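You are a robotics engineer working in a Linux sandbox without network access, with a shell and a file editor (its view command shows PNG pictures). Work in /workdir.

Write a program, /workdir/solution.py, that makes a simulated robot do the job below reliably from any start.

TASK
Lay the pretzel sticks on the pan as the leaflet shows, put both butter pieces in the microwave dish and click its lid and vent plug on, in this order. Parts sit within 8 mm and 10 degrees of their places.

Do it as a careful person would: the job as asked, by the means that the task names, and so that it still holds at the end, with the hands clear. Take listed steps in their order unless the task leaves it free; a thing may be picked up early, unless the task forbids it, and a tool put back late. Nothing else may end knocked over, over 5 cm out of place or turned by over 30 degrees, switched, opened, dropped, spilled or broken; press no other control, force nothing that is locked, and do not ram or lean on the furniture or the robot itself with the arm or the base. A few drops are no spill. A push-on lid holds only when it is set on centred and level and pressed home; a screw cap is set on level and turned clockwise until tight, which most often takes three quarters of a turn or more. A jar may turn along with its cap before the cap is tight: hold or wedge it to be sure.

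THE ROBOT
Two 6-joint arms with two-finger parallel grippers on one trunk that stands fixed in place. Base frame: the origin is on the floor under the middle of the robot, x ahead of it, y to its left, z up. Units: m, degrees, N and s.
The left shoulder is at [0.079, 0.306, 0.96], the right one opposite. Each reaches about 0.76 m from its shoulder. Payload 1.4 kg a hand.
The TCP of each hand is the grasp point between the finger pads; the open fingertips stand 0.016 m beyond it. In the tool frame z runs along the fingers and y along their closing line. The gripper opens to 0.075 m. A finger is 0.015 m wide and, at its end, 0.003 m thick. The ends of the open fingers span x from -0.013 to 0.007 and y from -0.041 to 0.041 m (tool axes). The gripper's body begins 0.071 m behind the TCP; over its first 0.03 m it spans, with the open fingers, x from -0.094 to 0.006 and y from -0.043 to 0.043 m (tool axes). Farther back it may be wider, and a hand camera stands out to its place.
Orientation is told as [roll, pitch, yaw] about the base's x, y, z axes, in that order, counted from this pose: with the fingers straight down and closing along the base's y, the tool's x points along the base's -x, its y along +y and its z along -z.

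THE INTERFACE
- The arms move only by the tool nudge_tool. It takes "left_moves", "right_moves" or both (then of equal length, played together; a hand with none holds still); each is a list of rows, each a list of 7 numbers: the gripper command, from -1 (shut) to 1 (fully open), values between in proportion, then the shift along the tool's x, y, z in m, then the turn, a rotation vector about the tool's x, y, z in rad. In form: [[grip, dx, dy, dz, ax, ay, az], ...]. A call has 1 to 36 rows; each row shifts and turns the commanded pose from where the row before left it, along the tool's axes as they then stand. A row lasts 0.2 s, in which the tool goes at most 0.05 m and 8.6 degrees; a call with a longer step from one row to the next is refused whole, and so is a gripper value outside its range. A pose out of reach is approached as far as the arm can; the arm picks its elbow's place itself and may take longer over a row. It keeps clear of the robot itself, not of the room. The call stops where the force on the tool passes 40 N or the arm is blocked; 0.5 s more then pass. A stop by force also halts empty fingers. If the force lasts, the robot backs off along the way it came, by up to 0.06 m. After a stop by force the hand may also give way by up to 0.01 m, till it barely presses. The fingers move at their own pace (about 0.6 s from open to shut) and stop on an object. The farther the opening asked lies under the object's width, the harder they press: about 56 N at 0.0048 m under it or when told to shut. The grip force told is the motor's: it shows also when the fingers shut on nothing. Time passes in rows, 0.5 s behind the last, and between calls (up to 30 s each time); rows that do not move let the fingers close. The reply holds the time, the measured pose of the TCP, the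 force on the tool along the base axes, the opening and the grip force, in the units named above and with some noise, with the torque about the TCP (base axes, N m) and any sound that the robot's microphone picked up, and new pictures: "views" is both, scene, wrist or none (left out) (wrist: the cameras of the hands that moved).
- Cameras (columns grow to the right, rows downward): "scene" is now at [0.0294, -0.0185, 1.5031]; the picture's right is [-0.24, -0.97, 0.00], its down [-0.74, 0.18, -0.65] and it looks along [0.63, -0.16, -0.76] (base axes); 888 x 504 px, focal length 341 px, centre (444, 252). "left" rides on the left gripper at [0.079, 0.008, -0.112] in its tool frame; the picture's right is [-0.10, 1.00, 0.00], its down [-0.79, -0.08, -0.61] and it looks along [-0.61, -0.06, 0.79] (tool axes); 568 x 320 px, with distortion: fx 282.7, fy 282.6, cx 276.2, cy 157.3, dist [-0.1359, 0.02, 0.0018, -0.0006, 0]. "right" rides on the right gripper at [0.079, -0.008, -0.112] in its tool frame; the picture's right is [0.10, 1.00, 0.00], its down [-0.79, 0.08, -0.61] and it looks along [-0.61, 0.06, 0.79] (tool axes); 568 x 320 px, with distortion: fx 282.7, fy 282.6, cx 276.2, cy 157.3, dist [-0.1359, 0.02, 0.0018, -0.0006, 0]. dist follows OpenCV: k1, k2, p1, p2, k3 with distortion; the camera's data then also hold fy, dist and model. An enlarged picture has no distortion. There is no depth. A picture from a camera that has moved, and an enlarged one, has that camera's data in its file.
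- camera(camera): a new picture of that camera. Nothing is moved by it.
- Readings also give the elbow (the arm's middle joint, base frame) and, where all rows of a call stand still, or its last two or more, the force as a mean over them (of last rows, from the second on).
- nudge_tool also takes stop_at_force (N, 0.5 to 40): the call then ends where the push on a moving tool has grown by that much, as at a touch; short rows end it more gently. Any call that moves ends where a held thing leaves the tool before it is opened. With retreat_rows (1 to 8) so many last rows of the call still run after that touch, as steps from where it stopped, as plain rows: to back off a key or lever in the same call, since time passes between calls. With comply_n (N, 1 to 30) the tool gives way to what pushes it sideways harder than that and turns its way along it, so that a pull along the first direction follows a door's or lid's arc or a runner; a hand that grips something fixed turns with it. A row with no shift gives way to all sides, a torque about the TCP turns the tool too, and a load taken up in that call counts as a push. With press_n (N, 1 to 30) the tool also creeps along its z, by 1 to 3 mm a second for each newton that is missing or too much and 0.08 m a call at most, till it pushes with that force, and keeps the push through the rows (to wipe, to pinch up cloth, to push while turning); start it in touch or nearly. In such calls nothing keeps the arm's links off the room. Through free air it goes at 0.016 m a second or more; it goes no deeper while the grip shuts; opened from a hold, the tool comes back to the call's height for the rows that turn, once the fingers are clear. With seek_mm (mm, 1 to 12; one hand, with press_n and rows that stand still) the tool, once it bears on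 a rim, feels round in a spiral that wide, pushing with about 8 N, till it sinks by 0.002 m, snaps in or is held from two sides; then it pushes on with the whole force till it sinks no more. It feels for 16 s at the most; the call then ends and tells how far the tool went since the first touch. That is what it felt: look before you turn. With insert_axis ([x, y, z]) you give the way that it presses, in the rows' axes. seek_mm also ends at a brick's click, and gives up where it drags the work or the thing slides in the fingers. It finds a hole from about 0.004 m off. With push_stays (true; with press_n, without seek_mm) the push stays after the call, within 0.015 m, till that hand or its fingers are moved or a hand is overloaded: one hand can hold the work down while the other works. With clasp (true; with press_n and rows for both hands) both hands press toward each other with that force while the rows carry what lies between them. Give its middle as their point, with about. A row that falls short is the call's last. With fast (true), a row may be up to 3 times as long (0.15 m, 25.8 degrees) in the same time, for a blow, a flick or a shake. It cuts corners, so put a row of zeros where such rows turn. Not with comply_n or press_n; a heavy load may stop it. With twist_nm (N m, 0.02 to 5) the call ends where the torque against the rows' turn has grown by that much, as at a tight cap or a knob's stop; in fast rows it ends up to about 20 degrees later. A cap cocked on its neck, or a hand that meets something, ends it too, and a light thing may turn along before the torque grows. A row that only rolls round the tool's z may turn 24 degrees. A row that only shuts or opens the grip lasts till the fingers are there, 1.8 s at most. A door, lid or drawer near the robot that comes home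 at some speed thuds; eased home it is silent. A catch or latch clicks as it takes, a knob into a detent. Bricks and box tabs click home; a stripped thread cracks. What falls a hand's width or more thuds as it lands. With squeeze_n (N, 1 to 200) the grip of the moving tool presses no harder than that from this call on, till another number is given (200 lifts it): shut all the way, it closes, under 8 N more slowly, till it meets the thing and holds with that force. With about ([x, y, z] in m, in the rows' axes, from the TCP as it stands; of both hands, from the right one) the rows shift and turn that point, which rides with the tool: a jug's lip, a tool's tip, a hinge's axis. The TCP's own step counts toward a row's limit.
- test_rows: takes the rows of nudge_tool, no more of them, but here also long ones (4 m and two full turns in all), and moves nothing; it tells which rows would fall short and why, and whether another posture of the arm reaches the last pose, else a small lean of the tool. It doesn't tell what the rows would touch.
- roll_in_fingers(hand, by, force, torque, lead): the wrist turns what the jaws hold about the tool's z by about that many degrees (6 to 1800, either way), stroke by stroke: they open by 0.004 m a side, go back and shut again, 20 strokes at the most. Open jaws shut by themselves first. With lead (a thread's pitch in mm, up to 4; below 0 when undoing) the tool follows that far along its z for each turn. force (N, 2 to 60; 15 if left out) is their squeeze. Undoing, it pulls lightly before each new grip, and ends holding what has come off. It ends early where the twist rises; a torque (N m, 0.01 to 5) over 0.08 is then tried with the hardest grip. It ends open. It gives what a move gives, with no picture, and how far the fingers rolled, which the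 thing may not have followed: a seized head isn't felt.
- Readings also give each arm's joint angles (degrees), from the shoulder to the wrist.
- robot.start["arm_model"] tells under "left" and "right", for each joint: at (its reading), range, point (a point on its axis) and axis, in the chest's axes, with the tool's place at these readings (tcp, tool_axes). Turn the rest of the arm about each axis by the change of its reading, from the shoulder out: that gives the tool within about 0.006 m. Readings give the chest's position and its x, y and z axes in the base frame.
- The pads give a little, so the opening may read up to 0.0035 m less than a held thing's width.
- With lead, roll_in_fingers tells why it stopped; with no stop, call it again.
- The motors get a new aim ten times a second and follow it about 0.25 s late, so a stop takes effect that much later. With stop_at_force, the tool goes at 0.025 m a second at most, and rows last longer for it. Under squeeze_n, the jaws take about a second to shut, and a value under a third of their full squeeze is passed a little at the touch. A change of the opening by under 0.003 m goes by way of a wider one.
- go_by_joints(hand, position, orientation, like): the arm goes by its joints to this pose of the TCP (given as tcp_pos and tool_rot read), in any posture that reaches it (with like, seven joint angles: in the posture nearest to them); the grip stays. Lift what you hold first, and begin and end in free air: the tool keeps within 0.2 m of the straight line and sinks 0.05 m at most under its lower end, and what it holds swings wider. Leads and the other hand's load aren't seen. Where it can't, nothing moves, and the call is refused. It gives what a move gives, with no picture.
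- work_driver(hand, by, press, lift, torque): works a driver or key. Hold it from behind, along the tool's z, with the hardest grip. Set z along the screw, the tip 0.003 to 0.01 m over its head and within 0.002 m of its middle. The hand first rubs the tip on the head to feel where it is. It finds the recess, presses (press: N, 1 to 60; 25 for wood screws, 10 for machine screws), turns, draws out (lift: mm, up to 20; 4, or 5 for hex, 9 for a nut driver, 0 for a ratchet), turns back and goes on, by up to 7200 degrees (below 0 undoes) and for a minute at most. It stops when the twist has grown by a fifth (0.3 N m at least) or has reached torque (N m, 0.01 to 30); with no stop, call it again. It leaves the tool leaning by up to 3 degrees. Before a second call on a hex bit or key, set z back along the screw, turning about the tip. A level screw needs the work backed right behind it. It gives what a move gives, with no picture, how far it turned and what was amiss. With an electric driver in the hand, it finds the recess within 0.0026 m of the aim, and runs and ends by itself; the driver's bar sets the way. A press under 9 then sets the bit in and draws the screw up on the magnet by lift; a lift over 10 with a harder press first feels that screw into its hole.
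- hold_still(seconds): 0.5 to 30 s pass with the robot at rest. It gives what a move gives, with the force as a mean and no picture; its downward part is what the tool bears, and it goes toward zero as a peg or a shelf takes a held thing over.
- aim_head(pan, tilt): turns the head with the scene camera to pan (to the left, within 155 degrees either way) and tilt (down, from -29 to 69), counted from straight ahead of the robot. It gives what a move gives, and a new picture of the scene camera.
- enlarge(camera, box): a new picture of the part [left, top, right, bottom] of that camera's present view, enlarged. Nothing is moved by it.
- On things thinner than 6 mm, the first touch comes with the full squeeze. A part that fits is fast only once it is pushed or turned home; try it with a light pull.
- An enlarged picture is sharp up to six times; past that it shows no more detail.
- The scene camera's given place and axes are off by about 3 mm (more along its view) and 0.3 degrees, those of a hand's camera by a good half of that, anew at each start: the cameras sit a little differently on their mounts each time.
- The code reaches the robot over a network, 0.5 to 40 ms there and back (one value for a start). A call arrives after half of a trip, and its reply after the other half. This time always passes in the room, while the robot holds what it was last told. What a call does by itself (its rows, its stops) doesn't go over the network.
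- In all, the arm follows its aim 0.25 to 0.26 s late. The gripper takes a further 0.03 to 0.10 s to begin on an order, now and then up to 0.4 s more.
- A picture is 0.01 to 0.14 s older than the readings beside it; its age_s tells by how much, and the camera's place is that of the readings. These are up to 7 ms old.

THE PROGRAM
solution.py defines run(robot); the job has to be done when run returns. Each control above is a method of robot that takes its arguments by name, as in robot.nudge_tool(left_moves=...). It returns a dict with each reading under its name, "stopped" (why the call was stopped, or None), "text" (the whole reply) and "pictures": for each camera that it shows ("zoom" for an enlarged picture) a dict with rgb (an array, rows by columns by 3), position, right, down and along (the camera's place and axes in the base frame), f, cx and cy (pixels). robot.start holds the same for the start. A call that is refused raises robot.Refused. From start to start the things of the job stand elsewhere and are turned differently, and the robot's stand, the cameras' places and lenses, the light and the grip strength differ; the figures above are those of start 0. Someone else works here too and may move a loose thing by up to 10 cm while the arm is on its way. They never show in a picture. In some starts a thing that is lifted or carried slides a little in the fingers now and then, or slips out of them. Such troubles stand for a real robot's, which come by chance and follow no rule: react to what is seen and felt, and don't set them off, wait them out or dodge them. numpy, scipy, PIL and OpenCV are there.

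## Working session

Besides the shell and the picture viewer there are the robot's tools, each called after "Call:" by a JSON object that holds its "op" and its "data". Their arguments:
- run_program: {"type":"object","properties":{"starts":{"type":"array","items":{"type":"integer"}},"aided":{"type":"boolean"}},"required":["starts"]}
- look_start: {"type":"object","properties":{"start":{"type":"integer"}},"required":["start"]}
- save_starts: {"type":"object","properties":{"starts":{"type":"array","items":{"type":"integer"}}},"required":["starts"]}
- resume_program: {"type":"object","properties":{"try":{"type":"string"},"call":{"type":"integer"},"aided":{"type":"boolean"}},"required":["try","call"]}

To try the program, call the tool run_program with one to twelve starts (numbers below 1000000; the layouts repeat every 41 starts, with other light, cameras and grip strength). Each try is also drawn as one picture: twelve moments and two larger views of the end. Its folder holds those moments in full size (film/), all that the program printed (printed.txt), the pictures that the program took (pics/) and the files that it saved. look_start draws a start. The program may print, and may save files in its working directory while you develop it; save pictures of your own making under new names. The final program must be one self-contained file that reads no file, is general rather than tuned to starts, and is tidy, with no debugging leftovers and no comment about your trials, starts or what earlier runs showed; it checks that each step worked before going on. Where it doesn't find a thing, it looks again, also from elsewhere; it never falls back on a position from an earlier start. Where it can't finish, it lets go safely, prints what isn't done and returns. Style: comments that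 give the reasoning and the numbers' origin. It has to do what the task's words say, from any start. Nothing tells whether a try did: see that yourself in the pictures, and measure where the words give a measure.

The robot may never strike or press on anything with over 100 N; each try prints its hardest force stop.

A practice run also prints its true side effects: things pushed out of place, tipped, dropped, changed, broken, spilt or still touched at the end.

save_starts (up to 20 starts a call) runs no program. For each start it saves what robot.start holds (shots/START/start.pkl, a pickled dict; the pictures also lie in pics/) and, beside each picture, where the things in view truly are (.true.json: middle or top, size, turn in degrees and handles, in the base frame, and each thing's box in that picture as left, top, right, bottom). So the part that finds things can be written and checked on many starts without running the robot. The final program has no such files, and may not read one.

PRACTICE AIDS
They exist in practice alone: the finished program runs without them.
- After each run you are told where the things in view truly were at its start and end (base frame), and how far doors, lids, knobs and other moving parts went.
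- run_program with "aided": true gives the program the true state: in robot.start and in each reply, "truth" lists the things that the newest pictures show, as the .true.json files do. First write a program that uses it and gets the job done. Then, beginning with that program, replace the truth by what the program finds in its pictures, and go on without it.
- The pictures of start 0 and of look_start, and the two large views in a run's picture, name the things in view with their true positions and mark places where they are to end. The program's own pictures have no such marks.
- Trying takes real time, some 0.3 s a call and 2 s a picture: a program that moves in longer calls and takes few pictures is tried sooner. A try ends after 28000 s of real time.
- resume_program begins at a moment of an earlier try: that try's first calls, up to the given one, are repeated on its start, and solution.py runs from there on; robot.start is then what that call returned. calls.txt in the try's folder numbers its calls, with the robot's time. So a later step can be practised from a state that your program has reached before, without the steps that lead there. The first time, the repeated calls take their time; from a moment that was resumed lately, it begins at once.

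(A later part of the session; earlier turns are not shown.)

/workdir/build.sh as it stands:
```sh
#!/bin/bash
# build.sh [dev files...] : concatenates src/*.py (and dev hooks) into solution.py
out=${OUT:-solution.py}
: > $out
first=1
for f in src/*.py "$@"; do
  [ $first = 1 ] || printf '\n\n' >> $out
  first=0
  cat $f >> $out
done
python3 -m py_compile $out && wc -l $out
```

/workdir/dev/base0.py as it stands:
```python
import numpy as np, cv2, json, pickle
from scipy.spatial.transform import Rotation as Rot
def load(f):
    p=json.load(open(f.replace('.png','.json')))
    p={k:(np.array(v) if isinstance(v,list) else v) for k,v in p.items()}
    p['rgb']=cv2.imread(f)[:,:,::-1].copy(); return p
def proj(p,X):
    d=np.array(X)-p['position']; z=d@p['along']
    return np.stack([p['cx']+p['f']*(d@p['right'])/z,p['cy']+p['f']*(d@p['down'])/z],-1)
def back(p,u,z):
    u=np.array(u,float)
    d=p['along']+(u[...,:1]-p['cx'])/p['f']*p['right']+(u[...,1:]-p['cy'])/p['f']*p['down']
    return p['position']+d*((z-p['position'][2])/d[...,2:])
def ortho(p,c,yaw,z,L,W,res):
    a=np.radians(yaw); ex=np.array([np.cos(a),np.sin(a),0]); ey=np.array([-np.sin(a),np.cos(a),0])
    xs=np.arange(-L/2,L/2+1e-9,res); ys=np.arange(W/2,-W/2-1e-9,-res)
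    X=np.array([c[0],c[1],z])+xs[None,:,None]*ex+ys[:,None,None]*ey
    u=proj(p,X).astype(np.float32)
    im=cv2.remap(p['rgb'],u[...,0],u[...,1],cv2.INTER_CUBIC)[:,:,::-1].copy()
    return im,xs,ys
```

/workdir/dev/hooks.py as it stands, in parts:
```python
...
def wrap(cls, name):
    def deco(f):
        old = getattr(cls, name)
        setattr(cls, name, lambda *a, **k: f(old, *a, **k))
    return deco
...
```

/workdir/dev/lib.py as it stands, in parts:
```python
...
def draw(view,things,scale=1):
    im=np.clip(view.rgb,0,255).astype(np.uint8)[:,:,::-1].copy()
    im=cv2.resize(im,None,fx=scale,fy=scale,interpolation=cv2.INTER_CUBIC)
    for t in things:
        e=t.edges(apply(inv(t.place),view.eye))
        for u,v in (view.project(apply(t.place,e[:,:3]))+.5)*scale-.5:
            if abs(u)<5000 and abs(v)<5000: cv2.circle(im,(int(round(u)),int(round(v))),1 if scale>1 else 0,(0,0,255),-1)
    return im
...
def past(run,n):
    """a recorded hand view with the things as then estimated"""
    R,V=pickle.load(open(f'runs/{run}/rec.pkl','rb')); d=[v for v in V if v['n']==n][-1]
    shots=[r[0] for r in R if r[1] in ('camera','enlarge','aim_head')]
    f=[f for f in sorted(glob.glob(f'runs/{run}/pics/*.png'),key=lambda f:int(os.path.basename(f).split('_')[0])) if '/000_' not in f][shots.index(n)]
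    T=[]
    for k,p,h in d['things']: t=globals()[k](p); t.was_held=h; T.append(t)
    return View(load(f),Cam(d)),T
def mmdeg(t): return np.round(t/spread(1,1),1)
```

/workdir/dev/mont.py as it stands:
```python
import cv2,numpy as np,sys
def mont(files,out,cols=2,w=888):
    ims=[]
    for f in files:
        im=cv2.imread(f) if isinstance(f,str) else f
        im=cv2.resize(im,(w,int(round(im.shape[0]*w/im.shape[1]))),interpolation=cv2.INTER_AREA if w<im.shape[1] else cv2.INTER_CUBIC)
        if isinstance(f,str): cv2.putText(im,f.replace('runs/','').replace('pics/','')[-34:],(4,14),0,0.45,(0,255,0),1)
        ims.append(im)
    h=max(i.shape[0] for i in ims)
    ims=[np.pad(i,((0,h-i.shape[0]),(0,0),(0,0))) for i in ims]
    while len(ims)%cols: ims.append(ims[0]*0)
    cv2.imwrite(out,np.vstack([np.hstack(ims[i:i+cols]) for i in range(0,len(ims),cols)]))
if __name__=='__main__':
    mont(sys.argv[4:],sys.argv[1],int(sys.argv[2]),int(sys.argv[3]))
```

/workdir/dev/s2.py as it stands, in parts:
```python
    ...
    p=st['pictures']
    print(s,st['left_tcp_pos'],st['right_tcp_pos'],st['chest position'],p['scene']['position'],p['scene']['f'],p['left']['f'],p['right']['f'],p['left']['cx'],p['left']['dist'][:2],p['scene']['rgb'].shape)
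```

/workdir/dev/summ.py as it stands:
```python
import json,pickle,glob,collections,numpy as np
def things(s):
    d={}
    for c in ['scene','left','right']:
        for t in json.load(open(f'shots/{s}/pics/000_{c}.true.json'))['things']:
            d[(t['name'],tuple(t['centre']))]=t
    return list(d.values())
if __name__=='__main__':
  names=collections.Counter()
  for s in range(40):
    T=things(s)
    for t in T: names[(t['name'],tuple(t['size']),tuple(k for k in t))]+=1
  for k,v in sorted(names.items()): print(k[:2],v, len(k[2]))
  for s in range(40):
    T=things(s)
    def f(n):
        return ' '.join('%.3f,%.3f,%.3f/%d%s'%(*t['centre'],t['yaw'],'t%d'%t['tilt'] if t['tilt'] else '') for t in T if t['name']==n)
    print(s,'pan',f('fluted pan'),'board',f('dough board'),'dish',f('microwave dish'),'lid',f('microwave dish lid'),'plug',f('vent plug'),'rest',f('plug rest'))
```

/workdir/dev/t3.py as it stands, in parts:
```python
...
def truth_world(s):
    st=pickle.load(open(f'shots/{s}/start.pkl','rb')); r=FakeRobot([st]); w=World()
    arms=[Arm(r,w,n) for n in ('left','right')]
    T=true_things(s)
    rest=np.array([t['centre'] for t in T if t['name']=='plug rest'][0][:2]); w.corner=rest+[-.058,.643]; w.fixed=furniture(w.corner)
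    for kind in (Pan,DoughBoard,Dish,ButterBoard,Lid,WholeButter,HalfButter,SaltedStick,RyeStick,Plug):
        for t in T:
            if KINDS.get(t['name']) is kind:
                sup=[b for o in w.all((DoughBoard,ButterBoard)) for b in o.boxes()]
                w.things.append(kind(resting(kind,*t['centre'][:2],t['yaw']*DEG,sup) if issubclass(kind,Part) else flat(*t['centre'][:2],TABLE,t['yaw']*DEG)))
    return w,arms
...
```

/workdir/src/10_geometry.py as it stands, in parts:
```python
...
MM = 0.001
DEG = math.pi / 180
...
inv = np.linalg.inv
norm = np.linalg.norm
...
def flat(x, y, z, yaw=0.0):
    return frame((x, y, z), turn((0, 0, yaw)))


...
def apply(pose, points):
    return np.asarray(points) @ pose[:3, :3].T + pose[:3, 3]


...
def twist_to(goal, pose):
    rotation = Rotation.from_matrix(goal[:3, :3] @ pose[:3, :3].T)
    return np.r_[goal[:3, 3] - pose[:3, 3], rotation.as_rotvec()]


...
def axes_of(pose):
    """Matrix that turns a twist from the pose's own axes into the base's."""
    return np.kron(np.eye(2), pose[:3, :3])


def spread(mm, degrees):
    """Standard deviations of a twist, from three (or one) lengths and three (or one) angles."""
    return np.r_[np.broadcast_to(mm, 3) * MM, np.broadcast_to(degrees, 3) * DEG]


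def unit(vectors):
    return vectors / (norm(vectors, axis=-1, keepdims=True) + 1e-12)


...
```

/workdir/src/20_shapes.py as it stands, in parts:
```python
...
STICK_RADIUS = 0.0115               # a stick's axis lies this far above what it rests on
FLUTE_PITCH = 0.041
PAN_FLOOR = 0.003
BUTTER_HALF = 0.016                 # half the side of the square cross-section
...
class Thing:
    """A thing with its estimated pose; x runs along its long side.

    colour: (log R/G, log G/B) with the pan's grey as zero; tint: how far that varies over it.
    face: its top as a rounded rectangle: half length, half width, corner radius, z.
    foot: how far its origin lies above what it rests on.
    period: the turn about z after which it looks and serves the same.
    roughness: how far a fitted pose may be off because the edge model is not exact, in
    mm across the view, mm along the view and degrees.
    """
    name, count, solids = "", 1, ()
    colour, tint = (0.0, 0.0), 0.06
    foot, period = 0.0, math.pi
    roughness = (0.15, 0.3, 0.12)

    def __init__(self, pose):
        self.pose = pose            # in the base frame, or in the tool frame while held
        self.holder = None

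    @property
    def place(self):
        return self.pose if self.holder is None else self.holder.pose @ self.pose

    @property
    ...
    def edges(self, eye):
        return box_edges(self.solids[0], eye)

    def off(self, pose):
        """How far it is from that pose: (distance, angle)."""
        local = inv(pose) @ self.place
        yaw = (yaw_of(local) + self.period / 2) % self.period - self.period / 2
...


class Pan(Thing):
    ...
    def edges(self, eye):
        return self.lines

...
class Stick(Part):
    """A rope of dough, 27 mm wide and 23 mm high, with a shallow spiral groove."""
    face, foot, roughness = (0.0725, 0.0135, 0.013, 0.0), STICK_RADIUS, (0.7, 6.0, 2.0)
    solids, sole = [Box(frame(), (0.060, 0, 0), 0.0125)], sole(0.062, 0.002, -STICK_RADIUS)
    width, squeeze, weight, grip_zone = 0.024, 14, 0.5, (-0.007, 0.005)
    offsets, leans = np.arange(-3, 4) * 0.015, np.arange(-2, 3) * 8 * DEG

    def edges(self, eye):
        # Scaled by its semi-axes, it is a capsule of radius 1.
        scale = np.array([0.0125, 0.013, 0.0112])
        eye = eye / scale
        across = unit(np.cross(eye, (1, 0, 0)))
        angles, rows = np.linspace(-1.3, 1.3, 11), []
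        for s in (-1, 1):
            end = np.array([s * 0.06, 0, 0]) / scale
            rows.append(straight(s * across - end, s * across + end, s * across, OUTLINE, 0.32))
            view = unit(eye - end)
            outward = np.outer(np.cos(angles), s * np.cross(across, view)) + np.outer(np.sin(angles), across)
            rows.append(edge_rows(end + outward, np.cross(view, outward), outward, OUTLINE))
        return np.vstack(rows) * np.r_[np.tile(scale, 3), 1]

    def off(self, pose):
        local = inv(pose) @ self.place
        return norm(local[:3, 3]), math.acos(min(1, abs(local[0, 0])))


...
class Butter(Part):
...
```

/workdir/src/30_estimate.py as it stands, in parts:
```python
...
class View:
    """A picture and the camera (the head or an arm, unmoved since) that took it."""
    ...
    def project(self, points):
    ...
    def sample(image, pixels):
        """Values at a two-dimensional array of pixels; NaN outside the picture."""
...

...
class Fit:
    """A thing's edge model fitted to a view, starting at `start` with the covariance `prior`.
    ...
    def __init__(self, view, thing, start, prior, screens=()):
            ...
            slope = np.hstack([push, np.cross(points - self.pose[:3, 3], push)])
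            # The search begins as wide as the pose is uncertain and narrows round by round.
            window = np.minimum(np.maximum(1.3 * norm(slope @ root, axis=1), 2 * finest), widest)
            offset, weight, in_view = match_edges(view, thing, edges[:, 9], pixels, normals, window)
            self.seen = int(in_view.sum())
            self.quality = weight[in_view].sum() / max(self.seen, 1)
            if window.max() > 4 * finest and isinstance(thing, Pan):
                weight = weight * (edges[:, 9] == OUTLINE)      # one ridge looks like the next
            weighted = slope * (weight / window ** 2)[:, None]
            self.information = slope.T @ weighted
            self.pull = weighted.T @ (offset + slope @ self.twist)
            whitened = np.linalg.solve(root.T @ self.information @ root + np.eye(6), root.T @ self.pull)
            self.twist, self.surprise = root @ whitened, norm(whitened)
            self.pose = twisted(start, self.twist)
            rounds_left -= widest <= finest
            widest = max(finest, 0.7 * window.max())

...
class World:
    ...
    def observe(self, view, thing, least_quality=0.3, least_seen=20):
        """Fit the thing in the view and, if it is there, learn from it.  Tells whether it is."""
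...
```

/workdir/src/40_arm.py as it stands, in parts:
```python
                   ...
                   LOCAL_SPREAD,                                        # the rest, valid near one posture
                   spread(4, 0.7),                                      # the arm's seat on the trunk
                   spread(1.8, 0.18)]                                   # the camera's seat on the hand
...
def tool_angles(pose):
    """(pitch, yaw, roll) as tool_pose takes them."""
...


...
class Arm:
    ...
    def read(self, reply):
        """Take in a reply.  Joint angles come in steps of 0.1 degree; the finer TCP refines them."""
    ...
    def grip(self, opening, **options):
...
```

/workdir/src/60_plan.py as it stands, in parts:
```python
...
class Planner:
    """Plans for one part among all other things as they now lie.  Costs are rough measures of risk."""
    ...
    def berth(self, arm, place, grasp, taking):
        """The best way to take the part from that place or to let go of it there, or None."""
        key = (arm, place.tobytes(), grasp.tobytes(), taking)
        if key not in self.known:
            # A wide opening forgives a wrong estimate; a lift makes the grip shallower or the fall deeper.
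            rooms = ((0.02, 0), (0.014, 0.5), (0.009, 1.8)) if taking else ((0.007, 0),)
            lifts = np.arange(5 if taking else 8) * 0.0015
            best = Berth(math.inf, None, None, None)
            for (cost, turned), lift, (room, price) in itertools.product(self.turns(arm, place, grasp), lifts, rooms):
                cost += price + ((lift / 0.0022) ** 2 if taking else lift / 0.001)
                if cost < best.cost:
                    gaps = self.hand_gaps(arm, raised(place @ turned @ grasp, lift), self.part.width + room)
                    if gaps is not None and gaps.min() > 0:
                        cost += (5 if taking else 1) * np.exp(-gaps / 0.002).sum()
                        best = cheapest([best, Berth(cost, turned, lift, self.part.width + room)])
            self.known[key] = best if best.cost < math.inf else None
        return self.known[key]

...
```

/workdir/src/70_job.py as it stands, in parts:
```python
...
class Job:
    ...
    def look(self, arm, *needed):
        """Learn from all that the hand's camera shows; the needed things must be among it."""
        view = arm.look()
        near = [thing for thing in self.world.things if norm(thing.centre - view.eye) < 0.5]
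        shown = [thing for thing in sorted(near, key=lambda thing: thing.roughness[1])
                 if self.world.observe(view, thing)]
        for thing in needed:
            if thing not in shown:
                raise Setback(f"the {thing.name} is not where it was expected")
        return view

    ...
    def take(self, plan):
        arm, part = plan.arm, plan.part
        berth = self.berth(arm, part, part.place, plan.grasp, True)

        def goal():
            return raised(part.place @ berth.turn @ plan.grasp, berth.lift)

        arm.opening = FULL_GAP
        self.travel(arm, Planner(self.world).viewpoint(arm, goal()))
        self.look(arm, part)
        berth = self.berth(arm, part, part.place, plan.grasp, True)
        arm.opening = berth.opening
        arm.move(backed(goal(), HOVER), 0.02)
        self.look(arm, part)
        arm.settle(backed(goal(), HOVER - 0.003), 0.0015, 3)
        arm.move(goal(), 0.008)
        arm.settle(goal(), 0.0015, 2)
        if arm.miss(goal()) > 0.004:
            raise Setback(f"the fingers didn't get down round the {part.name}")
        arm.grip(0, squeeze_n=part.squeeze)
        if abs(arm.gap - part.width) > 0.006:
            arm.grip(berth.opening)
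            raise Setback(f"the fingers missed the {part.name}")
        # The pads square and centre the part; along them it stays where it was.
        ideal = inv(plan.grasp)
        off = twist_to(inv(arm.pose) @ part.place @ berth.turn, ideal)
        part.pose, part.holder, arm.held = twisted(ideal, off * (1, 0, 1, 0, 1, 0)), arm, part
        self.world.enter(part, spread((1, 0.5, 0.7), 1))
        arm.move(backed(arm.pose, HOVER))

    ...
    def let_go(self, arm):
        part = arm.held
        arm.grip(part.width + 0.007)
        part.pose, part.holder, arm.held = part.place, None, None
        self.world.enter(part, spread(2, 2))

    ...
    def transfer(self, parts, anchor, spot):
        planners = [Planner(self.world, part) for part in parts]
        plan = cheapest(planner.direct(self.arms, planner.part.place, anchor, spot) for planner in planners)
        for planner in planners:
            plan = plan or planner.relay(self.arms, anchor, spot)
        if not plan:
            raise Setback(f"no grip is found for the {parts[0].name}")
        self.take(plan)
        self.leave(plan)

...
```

View /tmp/m.png

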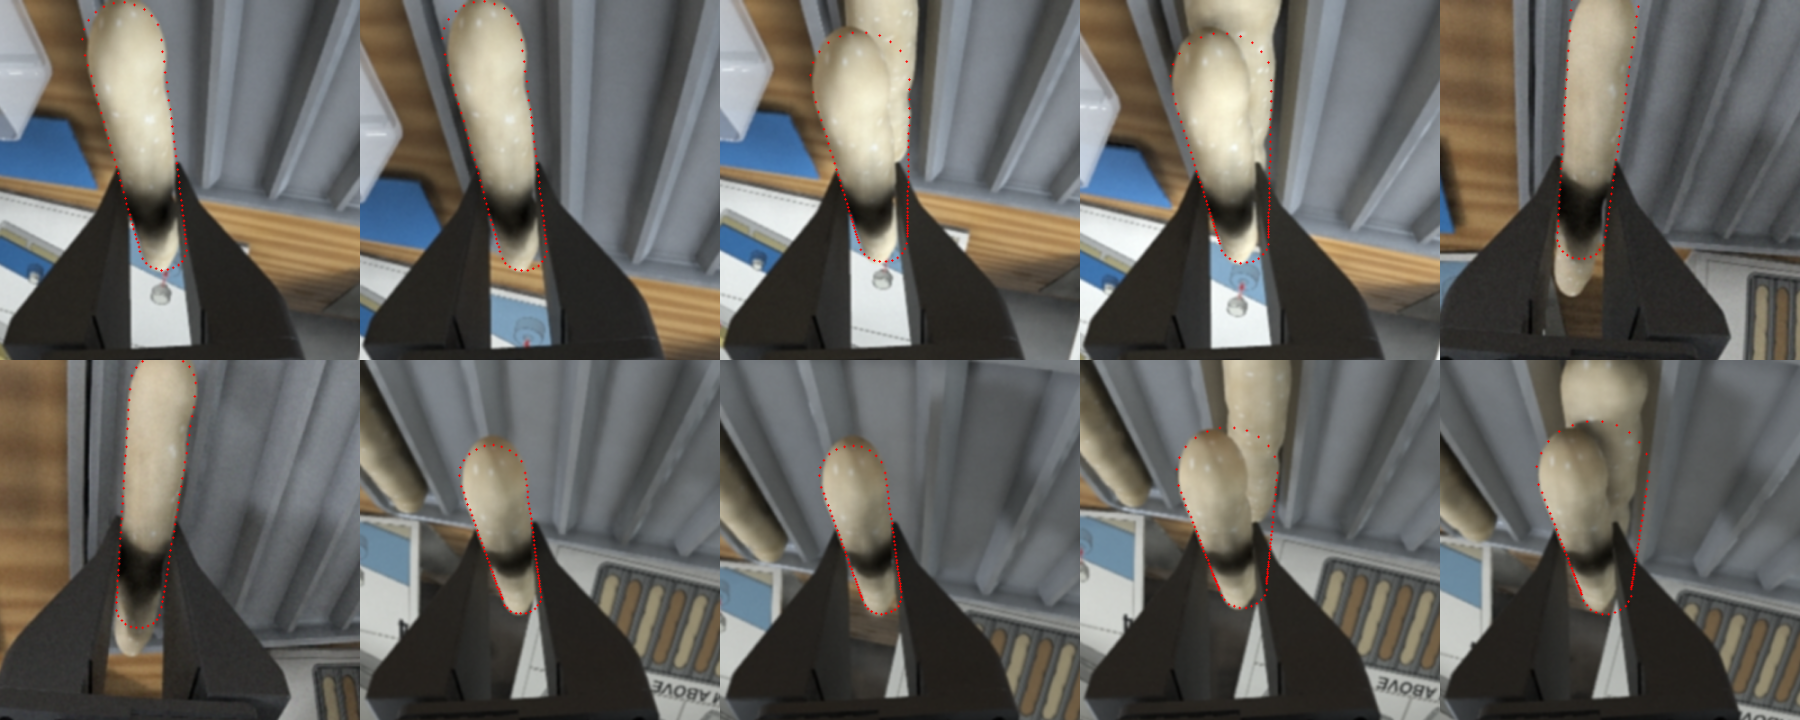

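```bash
cd /workdir && grep -h TRUTH runs/010*/log.txt; cat > dev/t6.py <<'E'
exec(open('/workdir/dev/lib.py').read())
for run in ('010_start11','010_start0'):
  R,V=pickle.load(open(f'runs/{run}/rec.pkl','rb'))
  for v in V:
    rep=[r for r in R if r[0]==v['n']][0][3]
    if v['n']<30: continue
    tool=v['tool']
    S=[t for t in rep.get('truth',[]) if 'salted' in t['name']]
    if not S: continue
    t=min(S,key=lambda t:norm(np.array(t['centre'])-tool[:3,3]))
    print(run[4:],v['n'],'held' if any(h for _,_,h in v['things']) else '    ',t['centre'],t['size'],'yaw',t['yaw'],'tilt',t['tilt'],'| tool',tool[:3,3].round(3),(tool_angles(tool)/DEG).round(0),'gap %.1f'%(v['gap']*1e3))
print(t)
E
python3 dev/t6.py
```

```text
TRUTH sa[35 -8 7 y0 t15] ry[-306 -3 17 y0 t0] sa[57 8 16 y0 t6] ry[-394 -123 12 y0 t9] sa[123 -1 7 y2 t0] ry[-250 -10 17 y-7 t0] sa[-353 -3 17 y1 t0] wh[36 -99 -1 y-3 t0] ha[-68 -107 -1 y-6 t0] mi[-2 99 -11 y2 t0] ve[-79 -169 -12 y-42 t0]
TRUTH sa[122 -7 7 y-1 t0] ry[-313 -140 3 y10 t0] sa[-455 -22 17 y1 t0] ry[-407 -29 17 y3 t0] sa[-306 -30 17 y9 t0] ry[-195 -125 14 y-8 t10] sa[121 3 30 y1 t0] wh[41 -106 -1 y-7 t0] ha[-79 -90 -1 y-7 t0] mi[6 99 -11 y-2 t0] ve[-338 -85 -12 y-17 t0]
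start11 33      [0.41, 0.439, 0.751] [0.145, 0.027, 0.023] yaw 0.0 tilt 0 | tool [0.368 0.435 0.806] [25. -1. -1.] gap 75.0
start11 35      [0.41, 0.439, 0.751] [0.145, 0.027, 0.023] yaw 0.0 tilt 0 | tool [0.407 0.438 0.786] [25. -1.  0.] gap 44.0
start11 41 held [0.415, -0.181, 0.792] [0.145, 0.027, 0.023] yaw -1.0 tilt 18 | tool [ 0.412 -0.183  0.801] [ 24.   6. -17.] gap 18.7
start11 44 held [0.411, -0.181, 0.764] [0.145, 0.027, 0.023] yaw -5.0 tilt 19 | tool [ 0.41  -0.184  0.774] [ 16.   2. -16.] gap 18.7
start11 50      [0.408, -0.189, 0.741] [0.145, 0.027, 0.023] yaw -4.0 tilt 22 | tool [ 0.414 -0.175  0.798] [ 15.   2. -17.] gap 30.8
start11 55      [0.413, 0.298, 0.751] [0.145, 0.027, 0.023] yaw 0.0 tilt 0 | tool [0.363 0.293 0.803] [29.  2. -1.] gap 74.6
start11 57      [0.413, 0.298, 0.751] [0.145, 0.027, 0.023] yaw 0.0 tilt 0 | tool [0.405 0.292 0.786] [30.  0. -0.] gap 52.0
start11 63 held [0.416, -0.184, 0.792] [0.145, 0.027, 0.023] yaw -2.0 tilt 15 | tool [ 0.41  -0.185  0.8  ] [ 28.   7. -18.] gap 18.5
start11 65 held [0.417, -0.186, 0.766] [0.145, 0.027, 0.023] yaw -2.0 tilt 16 | tool [ 0.411 -0.188  0.774] [ 28.   8. -18.] gap 18.5
start11 75      [0.419, -0.184, 0.764] [0.145, 0.027, 0.023] yaw -1.0 tilt 0 | tool [ 0.411 -0.182  0.802] [ 29.   8. -19.] gap 30.6
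start11 80      [0.401, 0.246, 0.751] [0.145, 0.027, 0.023] yaw -173.0 tilt 0 | tool [0.353 0.235 0.801] [29.  7. -0.] gap 75.0
start11 82      [0.401, 0.246, 0.751] [0.145, 0.027, 0.023] yaw -173.0 tilt 0 | tool [0.393 0.237 0.784] [30.  7.  0.] gap 48.5
start11 94      [0.401, 0.244, 0.751] [0.145, 0.027, 0.023] yaw -173.0 tilt 0 | tool [0.355 0.235 0.804] [30.  7. -0.] gap 75.0
start11 96      [0.401, 0.244, 0.751] [0.145, 0.027, 0.023] yaw -173.0 tilt 0 | tool [0.393 0.239 0.785] [30.  7. -0.] gap 53.9
start11 105      [0.401, 0.244, 0.751] [0.145, 0.027, 0.023] yaw -173.0 tilt 0 | tool [0.354 0.236 0.804] [30.  7. -0.] gap 75.0
start11 107      [0.401, 0.244, 0.751] [0.145, 0.027, 0.023] yaw -173.0 tilt 0 | tool [0.395 0.239 0.786] [31.  7. -0.] gap 54.1
start0 33      [0.381, -0.075, 0.737] [0.145, 0.027, 0.023] yaw 97.0 tilt 0 | tool [ 0.391 -0.119  0.792] [10. 97. -0.] gap 74.9
start0 35      [0.381, -0.075, 0.737] [0.145, 0.027, 0.023] yaw 97.0 tilt 0 | tool [ 0.384 -0.078  0.773] [10. 97.  0.] gap 43.9
start0 41 held [0.529, -0.217, 0.789] [0.145, 0.027, 0.023] yaw -1.0 tilt 1 | tool [ 0.527 -0.216  0.8  ] [10. -1. -0.] gap 18.5
start0 44 held [0.529, -0.221, 0.764] [0.145, 0.027, 0.023] yaw 0.0 tilt 12 | tool [ 0.529 -0.222  0.775] [ 2. -1.  8.] gap 18.5
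start0 50      [0.465, 0.412, 0.751] [0.145, 0.027, 0.023] yaw 12.0 tilt 0 | tool [0.408 0.395 0.805] [32. 15. -1.] gap 74.9
start0 52      [0.465, 0.412, 0.751] [0.145, 0.027, 0.023] yaw 12.0 tilt 0 | tool [0.445 0.407 0.787] [32. 13.  0.] gap 43.9
start0 58 held [0.531, -0.135, 0.79] [0.145, 0.027, 0.023] yaw -1.0 tilt 21 | tool [ 0.51  -0.131  0.801] [ 33.  10. -19.] gap 18.5
start0 61 held [0.525, -0.137, 0.766] [0.145, 0.027, 0.023] yaw -3.0 tilt 22 | tool [ 0.505 -0.133  0.779] [ 28.   7. -18.] gap 18.5
start0 68      [0.521, -0.135, 0.741] [0.145, 0.027, 0.023] yaw -4.0 tilt 23 | tool [ 0.504 -0.121  0.797] [ 28.   6. -18.] gap 31.5
start0 73      [0.535, 0.353, 0.751] [0.145, 0.027, 0.023] yaw -1.0 tilt 0 | tool [0.48  0.356 0.805] [35.  0. -0.] gap 74.6
start0 75      [0.535, 0.353, 0.751] [0.145, 0.027, 0.023] yaw -1.0 tilt 0 | tool [0.519 0.355 0.786] [35. -1.  0.] gap 53.8
start0 81 held [0.53, -0.136, 0.792] [0.145, 0.027, 0.023] yaw -2.0 tilt 16 | tool [ 0.514 -0.132  0.803] [ 34.   9. -20.] gap 19.0
start0 83 held [0.533, -0.137, 0.765] [0.145, 0.027, 0.023] yaw -1.0 tilt 16 | tool [ 0.517 -0.133  0.775] [ 34.  10. -20.] gap 19.0
start0 93      [0.537, -0.157, 0.751] [0.145, 0.027, 0.023] yaw -2.0 tilt 0 | tool [ 0.519 -0.131  0.801] [ 35.  11. -21.] gap 30.7
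start0 98      [0.537, -0.157, 0.751] [0.145, 0.027, 0.023] yaw -2.0 tilt 0 | tool [ 0.541 -0.157  0.807] [19. -8. 17.] gap 74.6
start0 100      [0.537, -0.157, 0.751] [0.145, 0.027, 0.023] yaw -2.0 tilt 0 | tool [ 0.582 -0.165  0.787] [19. -7. 17.] gap 45.0
start0 110      [0.538, -0.151, 0.75] [0.145, 0.027, 0.023] yaw -1.0 tilt 6 | tool [ 0.533 -0.153  0.806] [12. -6. 16.] gap 74.9
{'name': 'salted pretzel stick', 'centre': [0.538, -0.151, 0.75], 'size': [0.145, 0.027, 0.023], 'yaw': -1.0, 'tilt': 6, 'foot_top_z': [0.737, 0.763]}
```

```bash
cd /workdir && cat > dev/t7.py <<'E'
exec(open('/workdir/dev/lib.py').read())
# rectified silhouettes of lying sticks on the plane through the axis that faces the eye
out=[]
for run,ns in (('010_start11',(33,35,55,57,80,82,50)),('010_start0',(10,14,33,35,50,52,73))):
  for n in ns:
    v,T=past(run,n); tool=v.camera.pose
    t=min([t for t in T if isinstance(t,SaltedStick)],key=lambda t:norm(t.centre-apply(tool,(-.03,0,.04))))
    e=apply(inv(t.pose),v.eye); ac=unit(np.cross(e,(1,0,0)))
    xs=np.arange(-.085,.085,.0002); ys=np.arange(-.02,.02,.0002)
    P=xs[None,:,None]*np.array([1,0,0])+ys[:,None,None]*ac
    im=np.nan_to_num(View.sample(v.rgb,v.project(apply(t.pose,P))))[:,:,::-1].clip(0,255).astype(np.uint8).copy()
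    for y in (-.011,.011): im[int((y+.02)/.0002),::6]=(0,0,255)
    for x in (-.0725,.0725): im[::6,int((x+.085)/.0002)]=(0,0,255)
    cv2.putText(im,'%s %d eye %s'%(run[9:],n,(e*1e3).round()),(3,14),0,.5,(0,255,0),1)
    out.append(im)
mont(out,'/tmp/m.png',2,800)
E
python3 dev/t7.py
```

```text
(no output)
```

View /tmp/m.png

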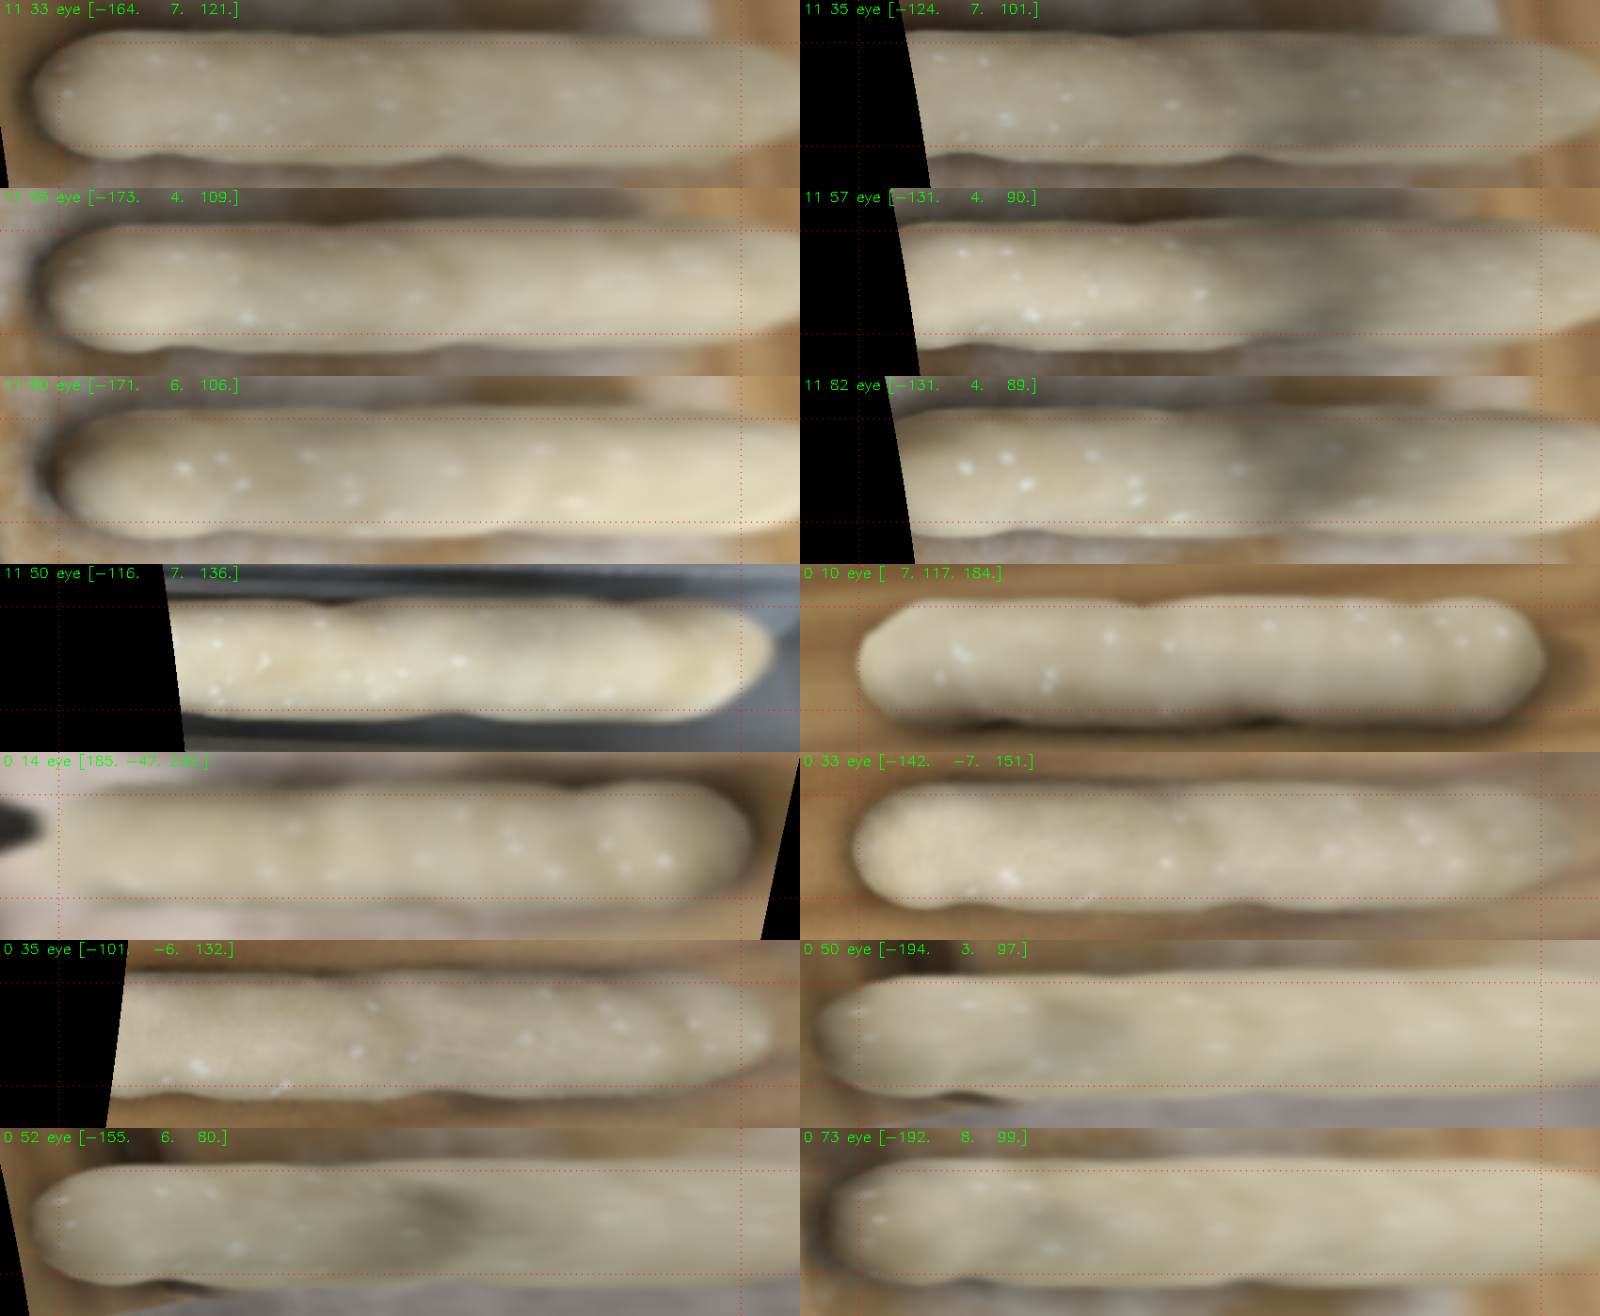

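```bash
cd /workdir && python3 - <<'E'
import re
def sub(f,a,b,n=1):
    s=open(f).read(); assert s.count(a)>=1,(f,a); open(f,'w').write(s.replace(a,b) if n==0 else s.replace(a,b,n))
f='src/30_estimate.py'
sub(f,"""            weighted = slope * (weight / window ** 2)[:, None]
""","""            weighted = slope * (weight / window ** 2)[:, None]
            if thing.softness:      # what a change of its width can explain tells nothing of its pose
                swell = push @ rotation[:, 1] * edges[:, 1] * thing.softness
                share = swell * weight / window ** 2
                weighted -= np.outer(share, share @ slope) / (1 + share @ swell)
""")
f='src/20_shapes.py'
sub(f,"""    mm across the view, mm along the view and degrees.
""","""    mm across the view, mm along the view and degrees.  softness: by what share its width may be off.
""")
sub(f,"""    roughness = (0.15, 0.3, 0.12)

    def __init__""","""    roughness, softness = (0.15, 0.3, 0.12), 0.0

    def __init__""")
sub(f,"""    face, foot, roughness = (0.0725, 0.0135, 0.013, 0.0), STICK_RADIUS, (0.7, 6.0, 2.0)
""","""    face, foot = (0.0725, 0.0135, 0.013, 0.0), STICK_RADIUS
    roughness, softness = (0.7, 4.0, 2.0), 0.1
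""")
sub(f,"""        scale = np.array([0.0125, 0.013, 0.0112])
""","""        width = min(self.width, self.holder.gap + 0.0025) if self.holder else self.width
        scale = np.array([0.0135, width / 2, 0.0112])
""")
sub(f,"end = np.array([s * 0.06, 0, 0]) / scale","end = np.array([s * 0.059, 0, 0]) / scale")
sub(f,"= 0.024, 14, 0.5, (-0.007, 0.005)","= 0.0265, 5, 0.5, (-0.007, 0.005)")
E
cat > dev/t5.py <<'E'
exec(open('/workdir/dev/lib.py').read())
out=[]
for run in sys.argv[1:]:
  R,V=pickle.load(open(f'runs/{run}/rec.pkl','rb'))
  for n in [v['n'] for v in V if any(h and 'Stick' in k for k,_,h in v['things'])]:
    v,T=past(run,n); t=[t for t in T if t.was_held][0]; tool=v.camera.pose
    rep=[r for r in R if r[0]==n][0][3]
    tr=min([t for t in rep['truth'] if 'pretzel' in t['name']],key=lambda t:norm(np.array(t['centre'])-tool[:3,3]))
    t.holder=v.camera; P=flat(*tr['centre'],tr['yaw']*DEG)
    L0=inv(tool)@P; L0[1,3]=0; ax=L0[:3,0]*np.sign(-L0[0,0]); ax[1]=0; ax=unit(ax); L0[:3,:3]=np.c_[ax,(0,1,0),np.cross(ax,(0,1,0))]
    t.pose=L0
    A=axes_of(tool)*spread((5,1,3),(0,6,2))
    f=Fit(v,t,t.place,A@A.T); t.pose=inv(tool)@f.pose
    print(run,n,'q%.2f'%f.quality,mmdeg(twist_to(t.pose,L0)),'tilt',tr['tilt'],'gap %.1f'%(v.camera.gap*1e3))
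    out.append(draw(v,[t],1.5)[:400,250:650])
mont(out,'/tmp/m.png',5,300)
E
python3 dev/t5.py 010_start11 010_start0
```

```text
010_start11 41 q0.55 [ 1.3  0.1  0.5  0.  -1.4 -0.3] tilt 18 gap 18.7
010_start11 44 q0.61 [-0.1  0.   1.  -0.   6.5 -0.3] tilt 19 gap 18.7
010_start11 63 q0.43 [-0.   1.6 -0.8  0.   1.7  1.2] tilt 15 gap 18.5
010_start11 65 q0.47 [-0.2  1.4 -0.5  0.   1.   1. ] tilt 16 gap 18.5
010_start0 41 q0.42 [-1.7  0.2  0.9 -0.   2.  -0.4] tilt 1 gap 18.5
010_start0 44 q0.57 [3.1 0.1 1.7 0.  5.5 0.1] tilt 12 gap 18.5
010_start0 58 q0.44 [-1.1 -0.2 -0.1  0.  -1.2 -0.1] tilt 21 gap 18.5
010_start0 61 q0.44 [-1.4 -0.1  0.1 -0.   3.8 -0.2] tilt 22 gap 18.5
010_start0 81 q0.39 [-1.8  0.1 -0.3  0.   0.1  0. ] tilt 16 gap 19.0
010_start0 83 q0.38 [-1.5  0.4 -0.3 -0.  -1.   0. ] tilt 16 gap 19.0
```

View /tmp/m.png

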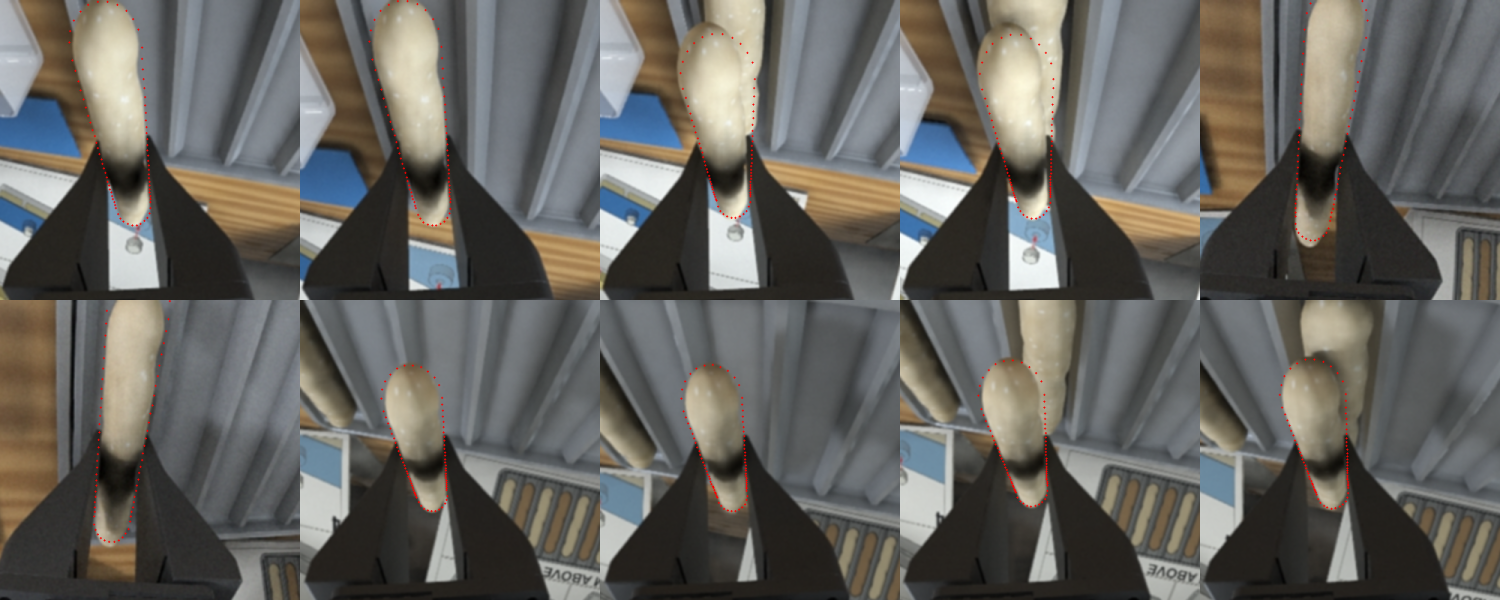

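```bash
cd /workdir && cat > dev/ed.py <<'E'
def sub(f,a,b,n=1):
    import glob
    f=glob.glob(f'/workdir/src/{f}*.py')[0] if isinstance(f,int) else f
    s=open(f).read(); assert s.count(a)>=1,(f,a); assert n==0 or s.count(a)==1,('many',f,a)
    open(f,'w').write(s.replace(a,b))
E
python3 - <<'E'
exec(open('dev/ed.py').read())
sub(20,"self.holder.gap + 0.0025)","self.holder.gap + MM)")
sub(20,"PAN_FLOOR = 0.003","PAN_FLOOR = 0.004")
sub(20,"offsets, leans = np.arange(-3, 4) * 0.015, np.arange(-2, 3) * 8 * DEG","offsets, leans = np.arange(-3, 4) * 0.015, np.arange(-1, 2) * 6 * DEG")
sub(40,"spread(4, 0.7),      ","spread(8, 0.7),      ")
sub(70,"if abs(arm.gap - part.width) > 0.006:","if not 0.6 < arm.gap / part.width < 1.15:")
sub(70,"if self.world.observe(view, thing)]","if self.world.observe(view, thing, 0.2 if isinstance(thing, Stick) else 0.3)]")
sub(70,"arm.grip(part.width + 0.007)","arm.grip(part.width + 0.005)")
sub(60,"else ((0.007, 0),)","else ((0.005, 0),)")
sub(60,"((0.02, 0), (0.014, 0.5), (0.009, 1.8))","((0.018, 0), (0.012, 0.5), (0.007, 1.8))")
sub(70,"""        planners = [Planner(self.world, part) for part in parts]
""","""        parts = [part for part in parts if part.off(anchor.place @ spot)[0] < 0.025] or parts
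        planners = [Planner(self.world, part) for part in parts]
""")
import pickle,numpy as np
K={}
for s in range(40):
    d=pickle.load(open(f'shots/{s}/start.pkl','rb')); K[s]=[round(float(x),3) for x in list(d['left_tcp_pos'])+list(d['right_tcp_pos'])]
open('dev/which.py','w').write('STARTS = %r\ndef which(robot):\n    k = list(robot.start["left_tcp_pos"]) + list(robot.start["right_tcp_pos"])\n    return min(STARTS, key=lambda s: norm(np.subtract(STARTS[s], k)))\n'%K)
print(len({tuple(v) for v in K.values()}))
E
cat > dev/x1.py <<'E'
@wrap(Job, 'undone')
def _(old, s):
    mode, n = {0: ('s', 2), 11: ('s', 3), 1: ('s', 4.5), 2: ('s', 7), 3: ('b', 7), 4: ('b', 12), 6: ('b', 20)}[which(s.robot)]
    Stick.squeeze = Butter.squeeze = n
    return [st for st in old(s) if (st[0] and isinstance(st[0][0], SaltedStick) if mode == 's' else not isinstance(st[1], Pan))]
E
./build.sh dev/hooks.py dev/which.py dev/x1.py
```

```text
40
1825 solution.py
```

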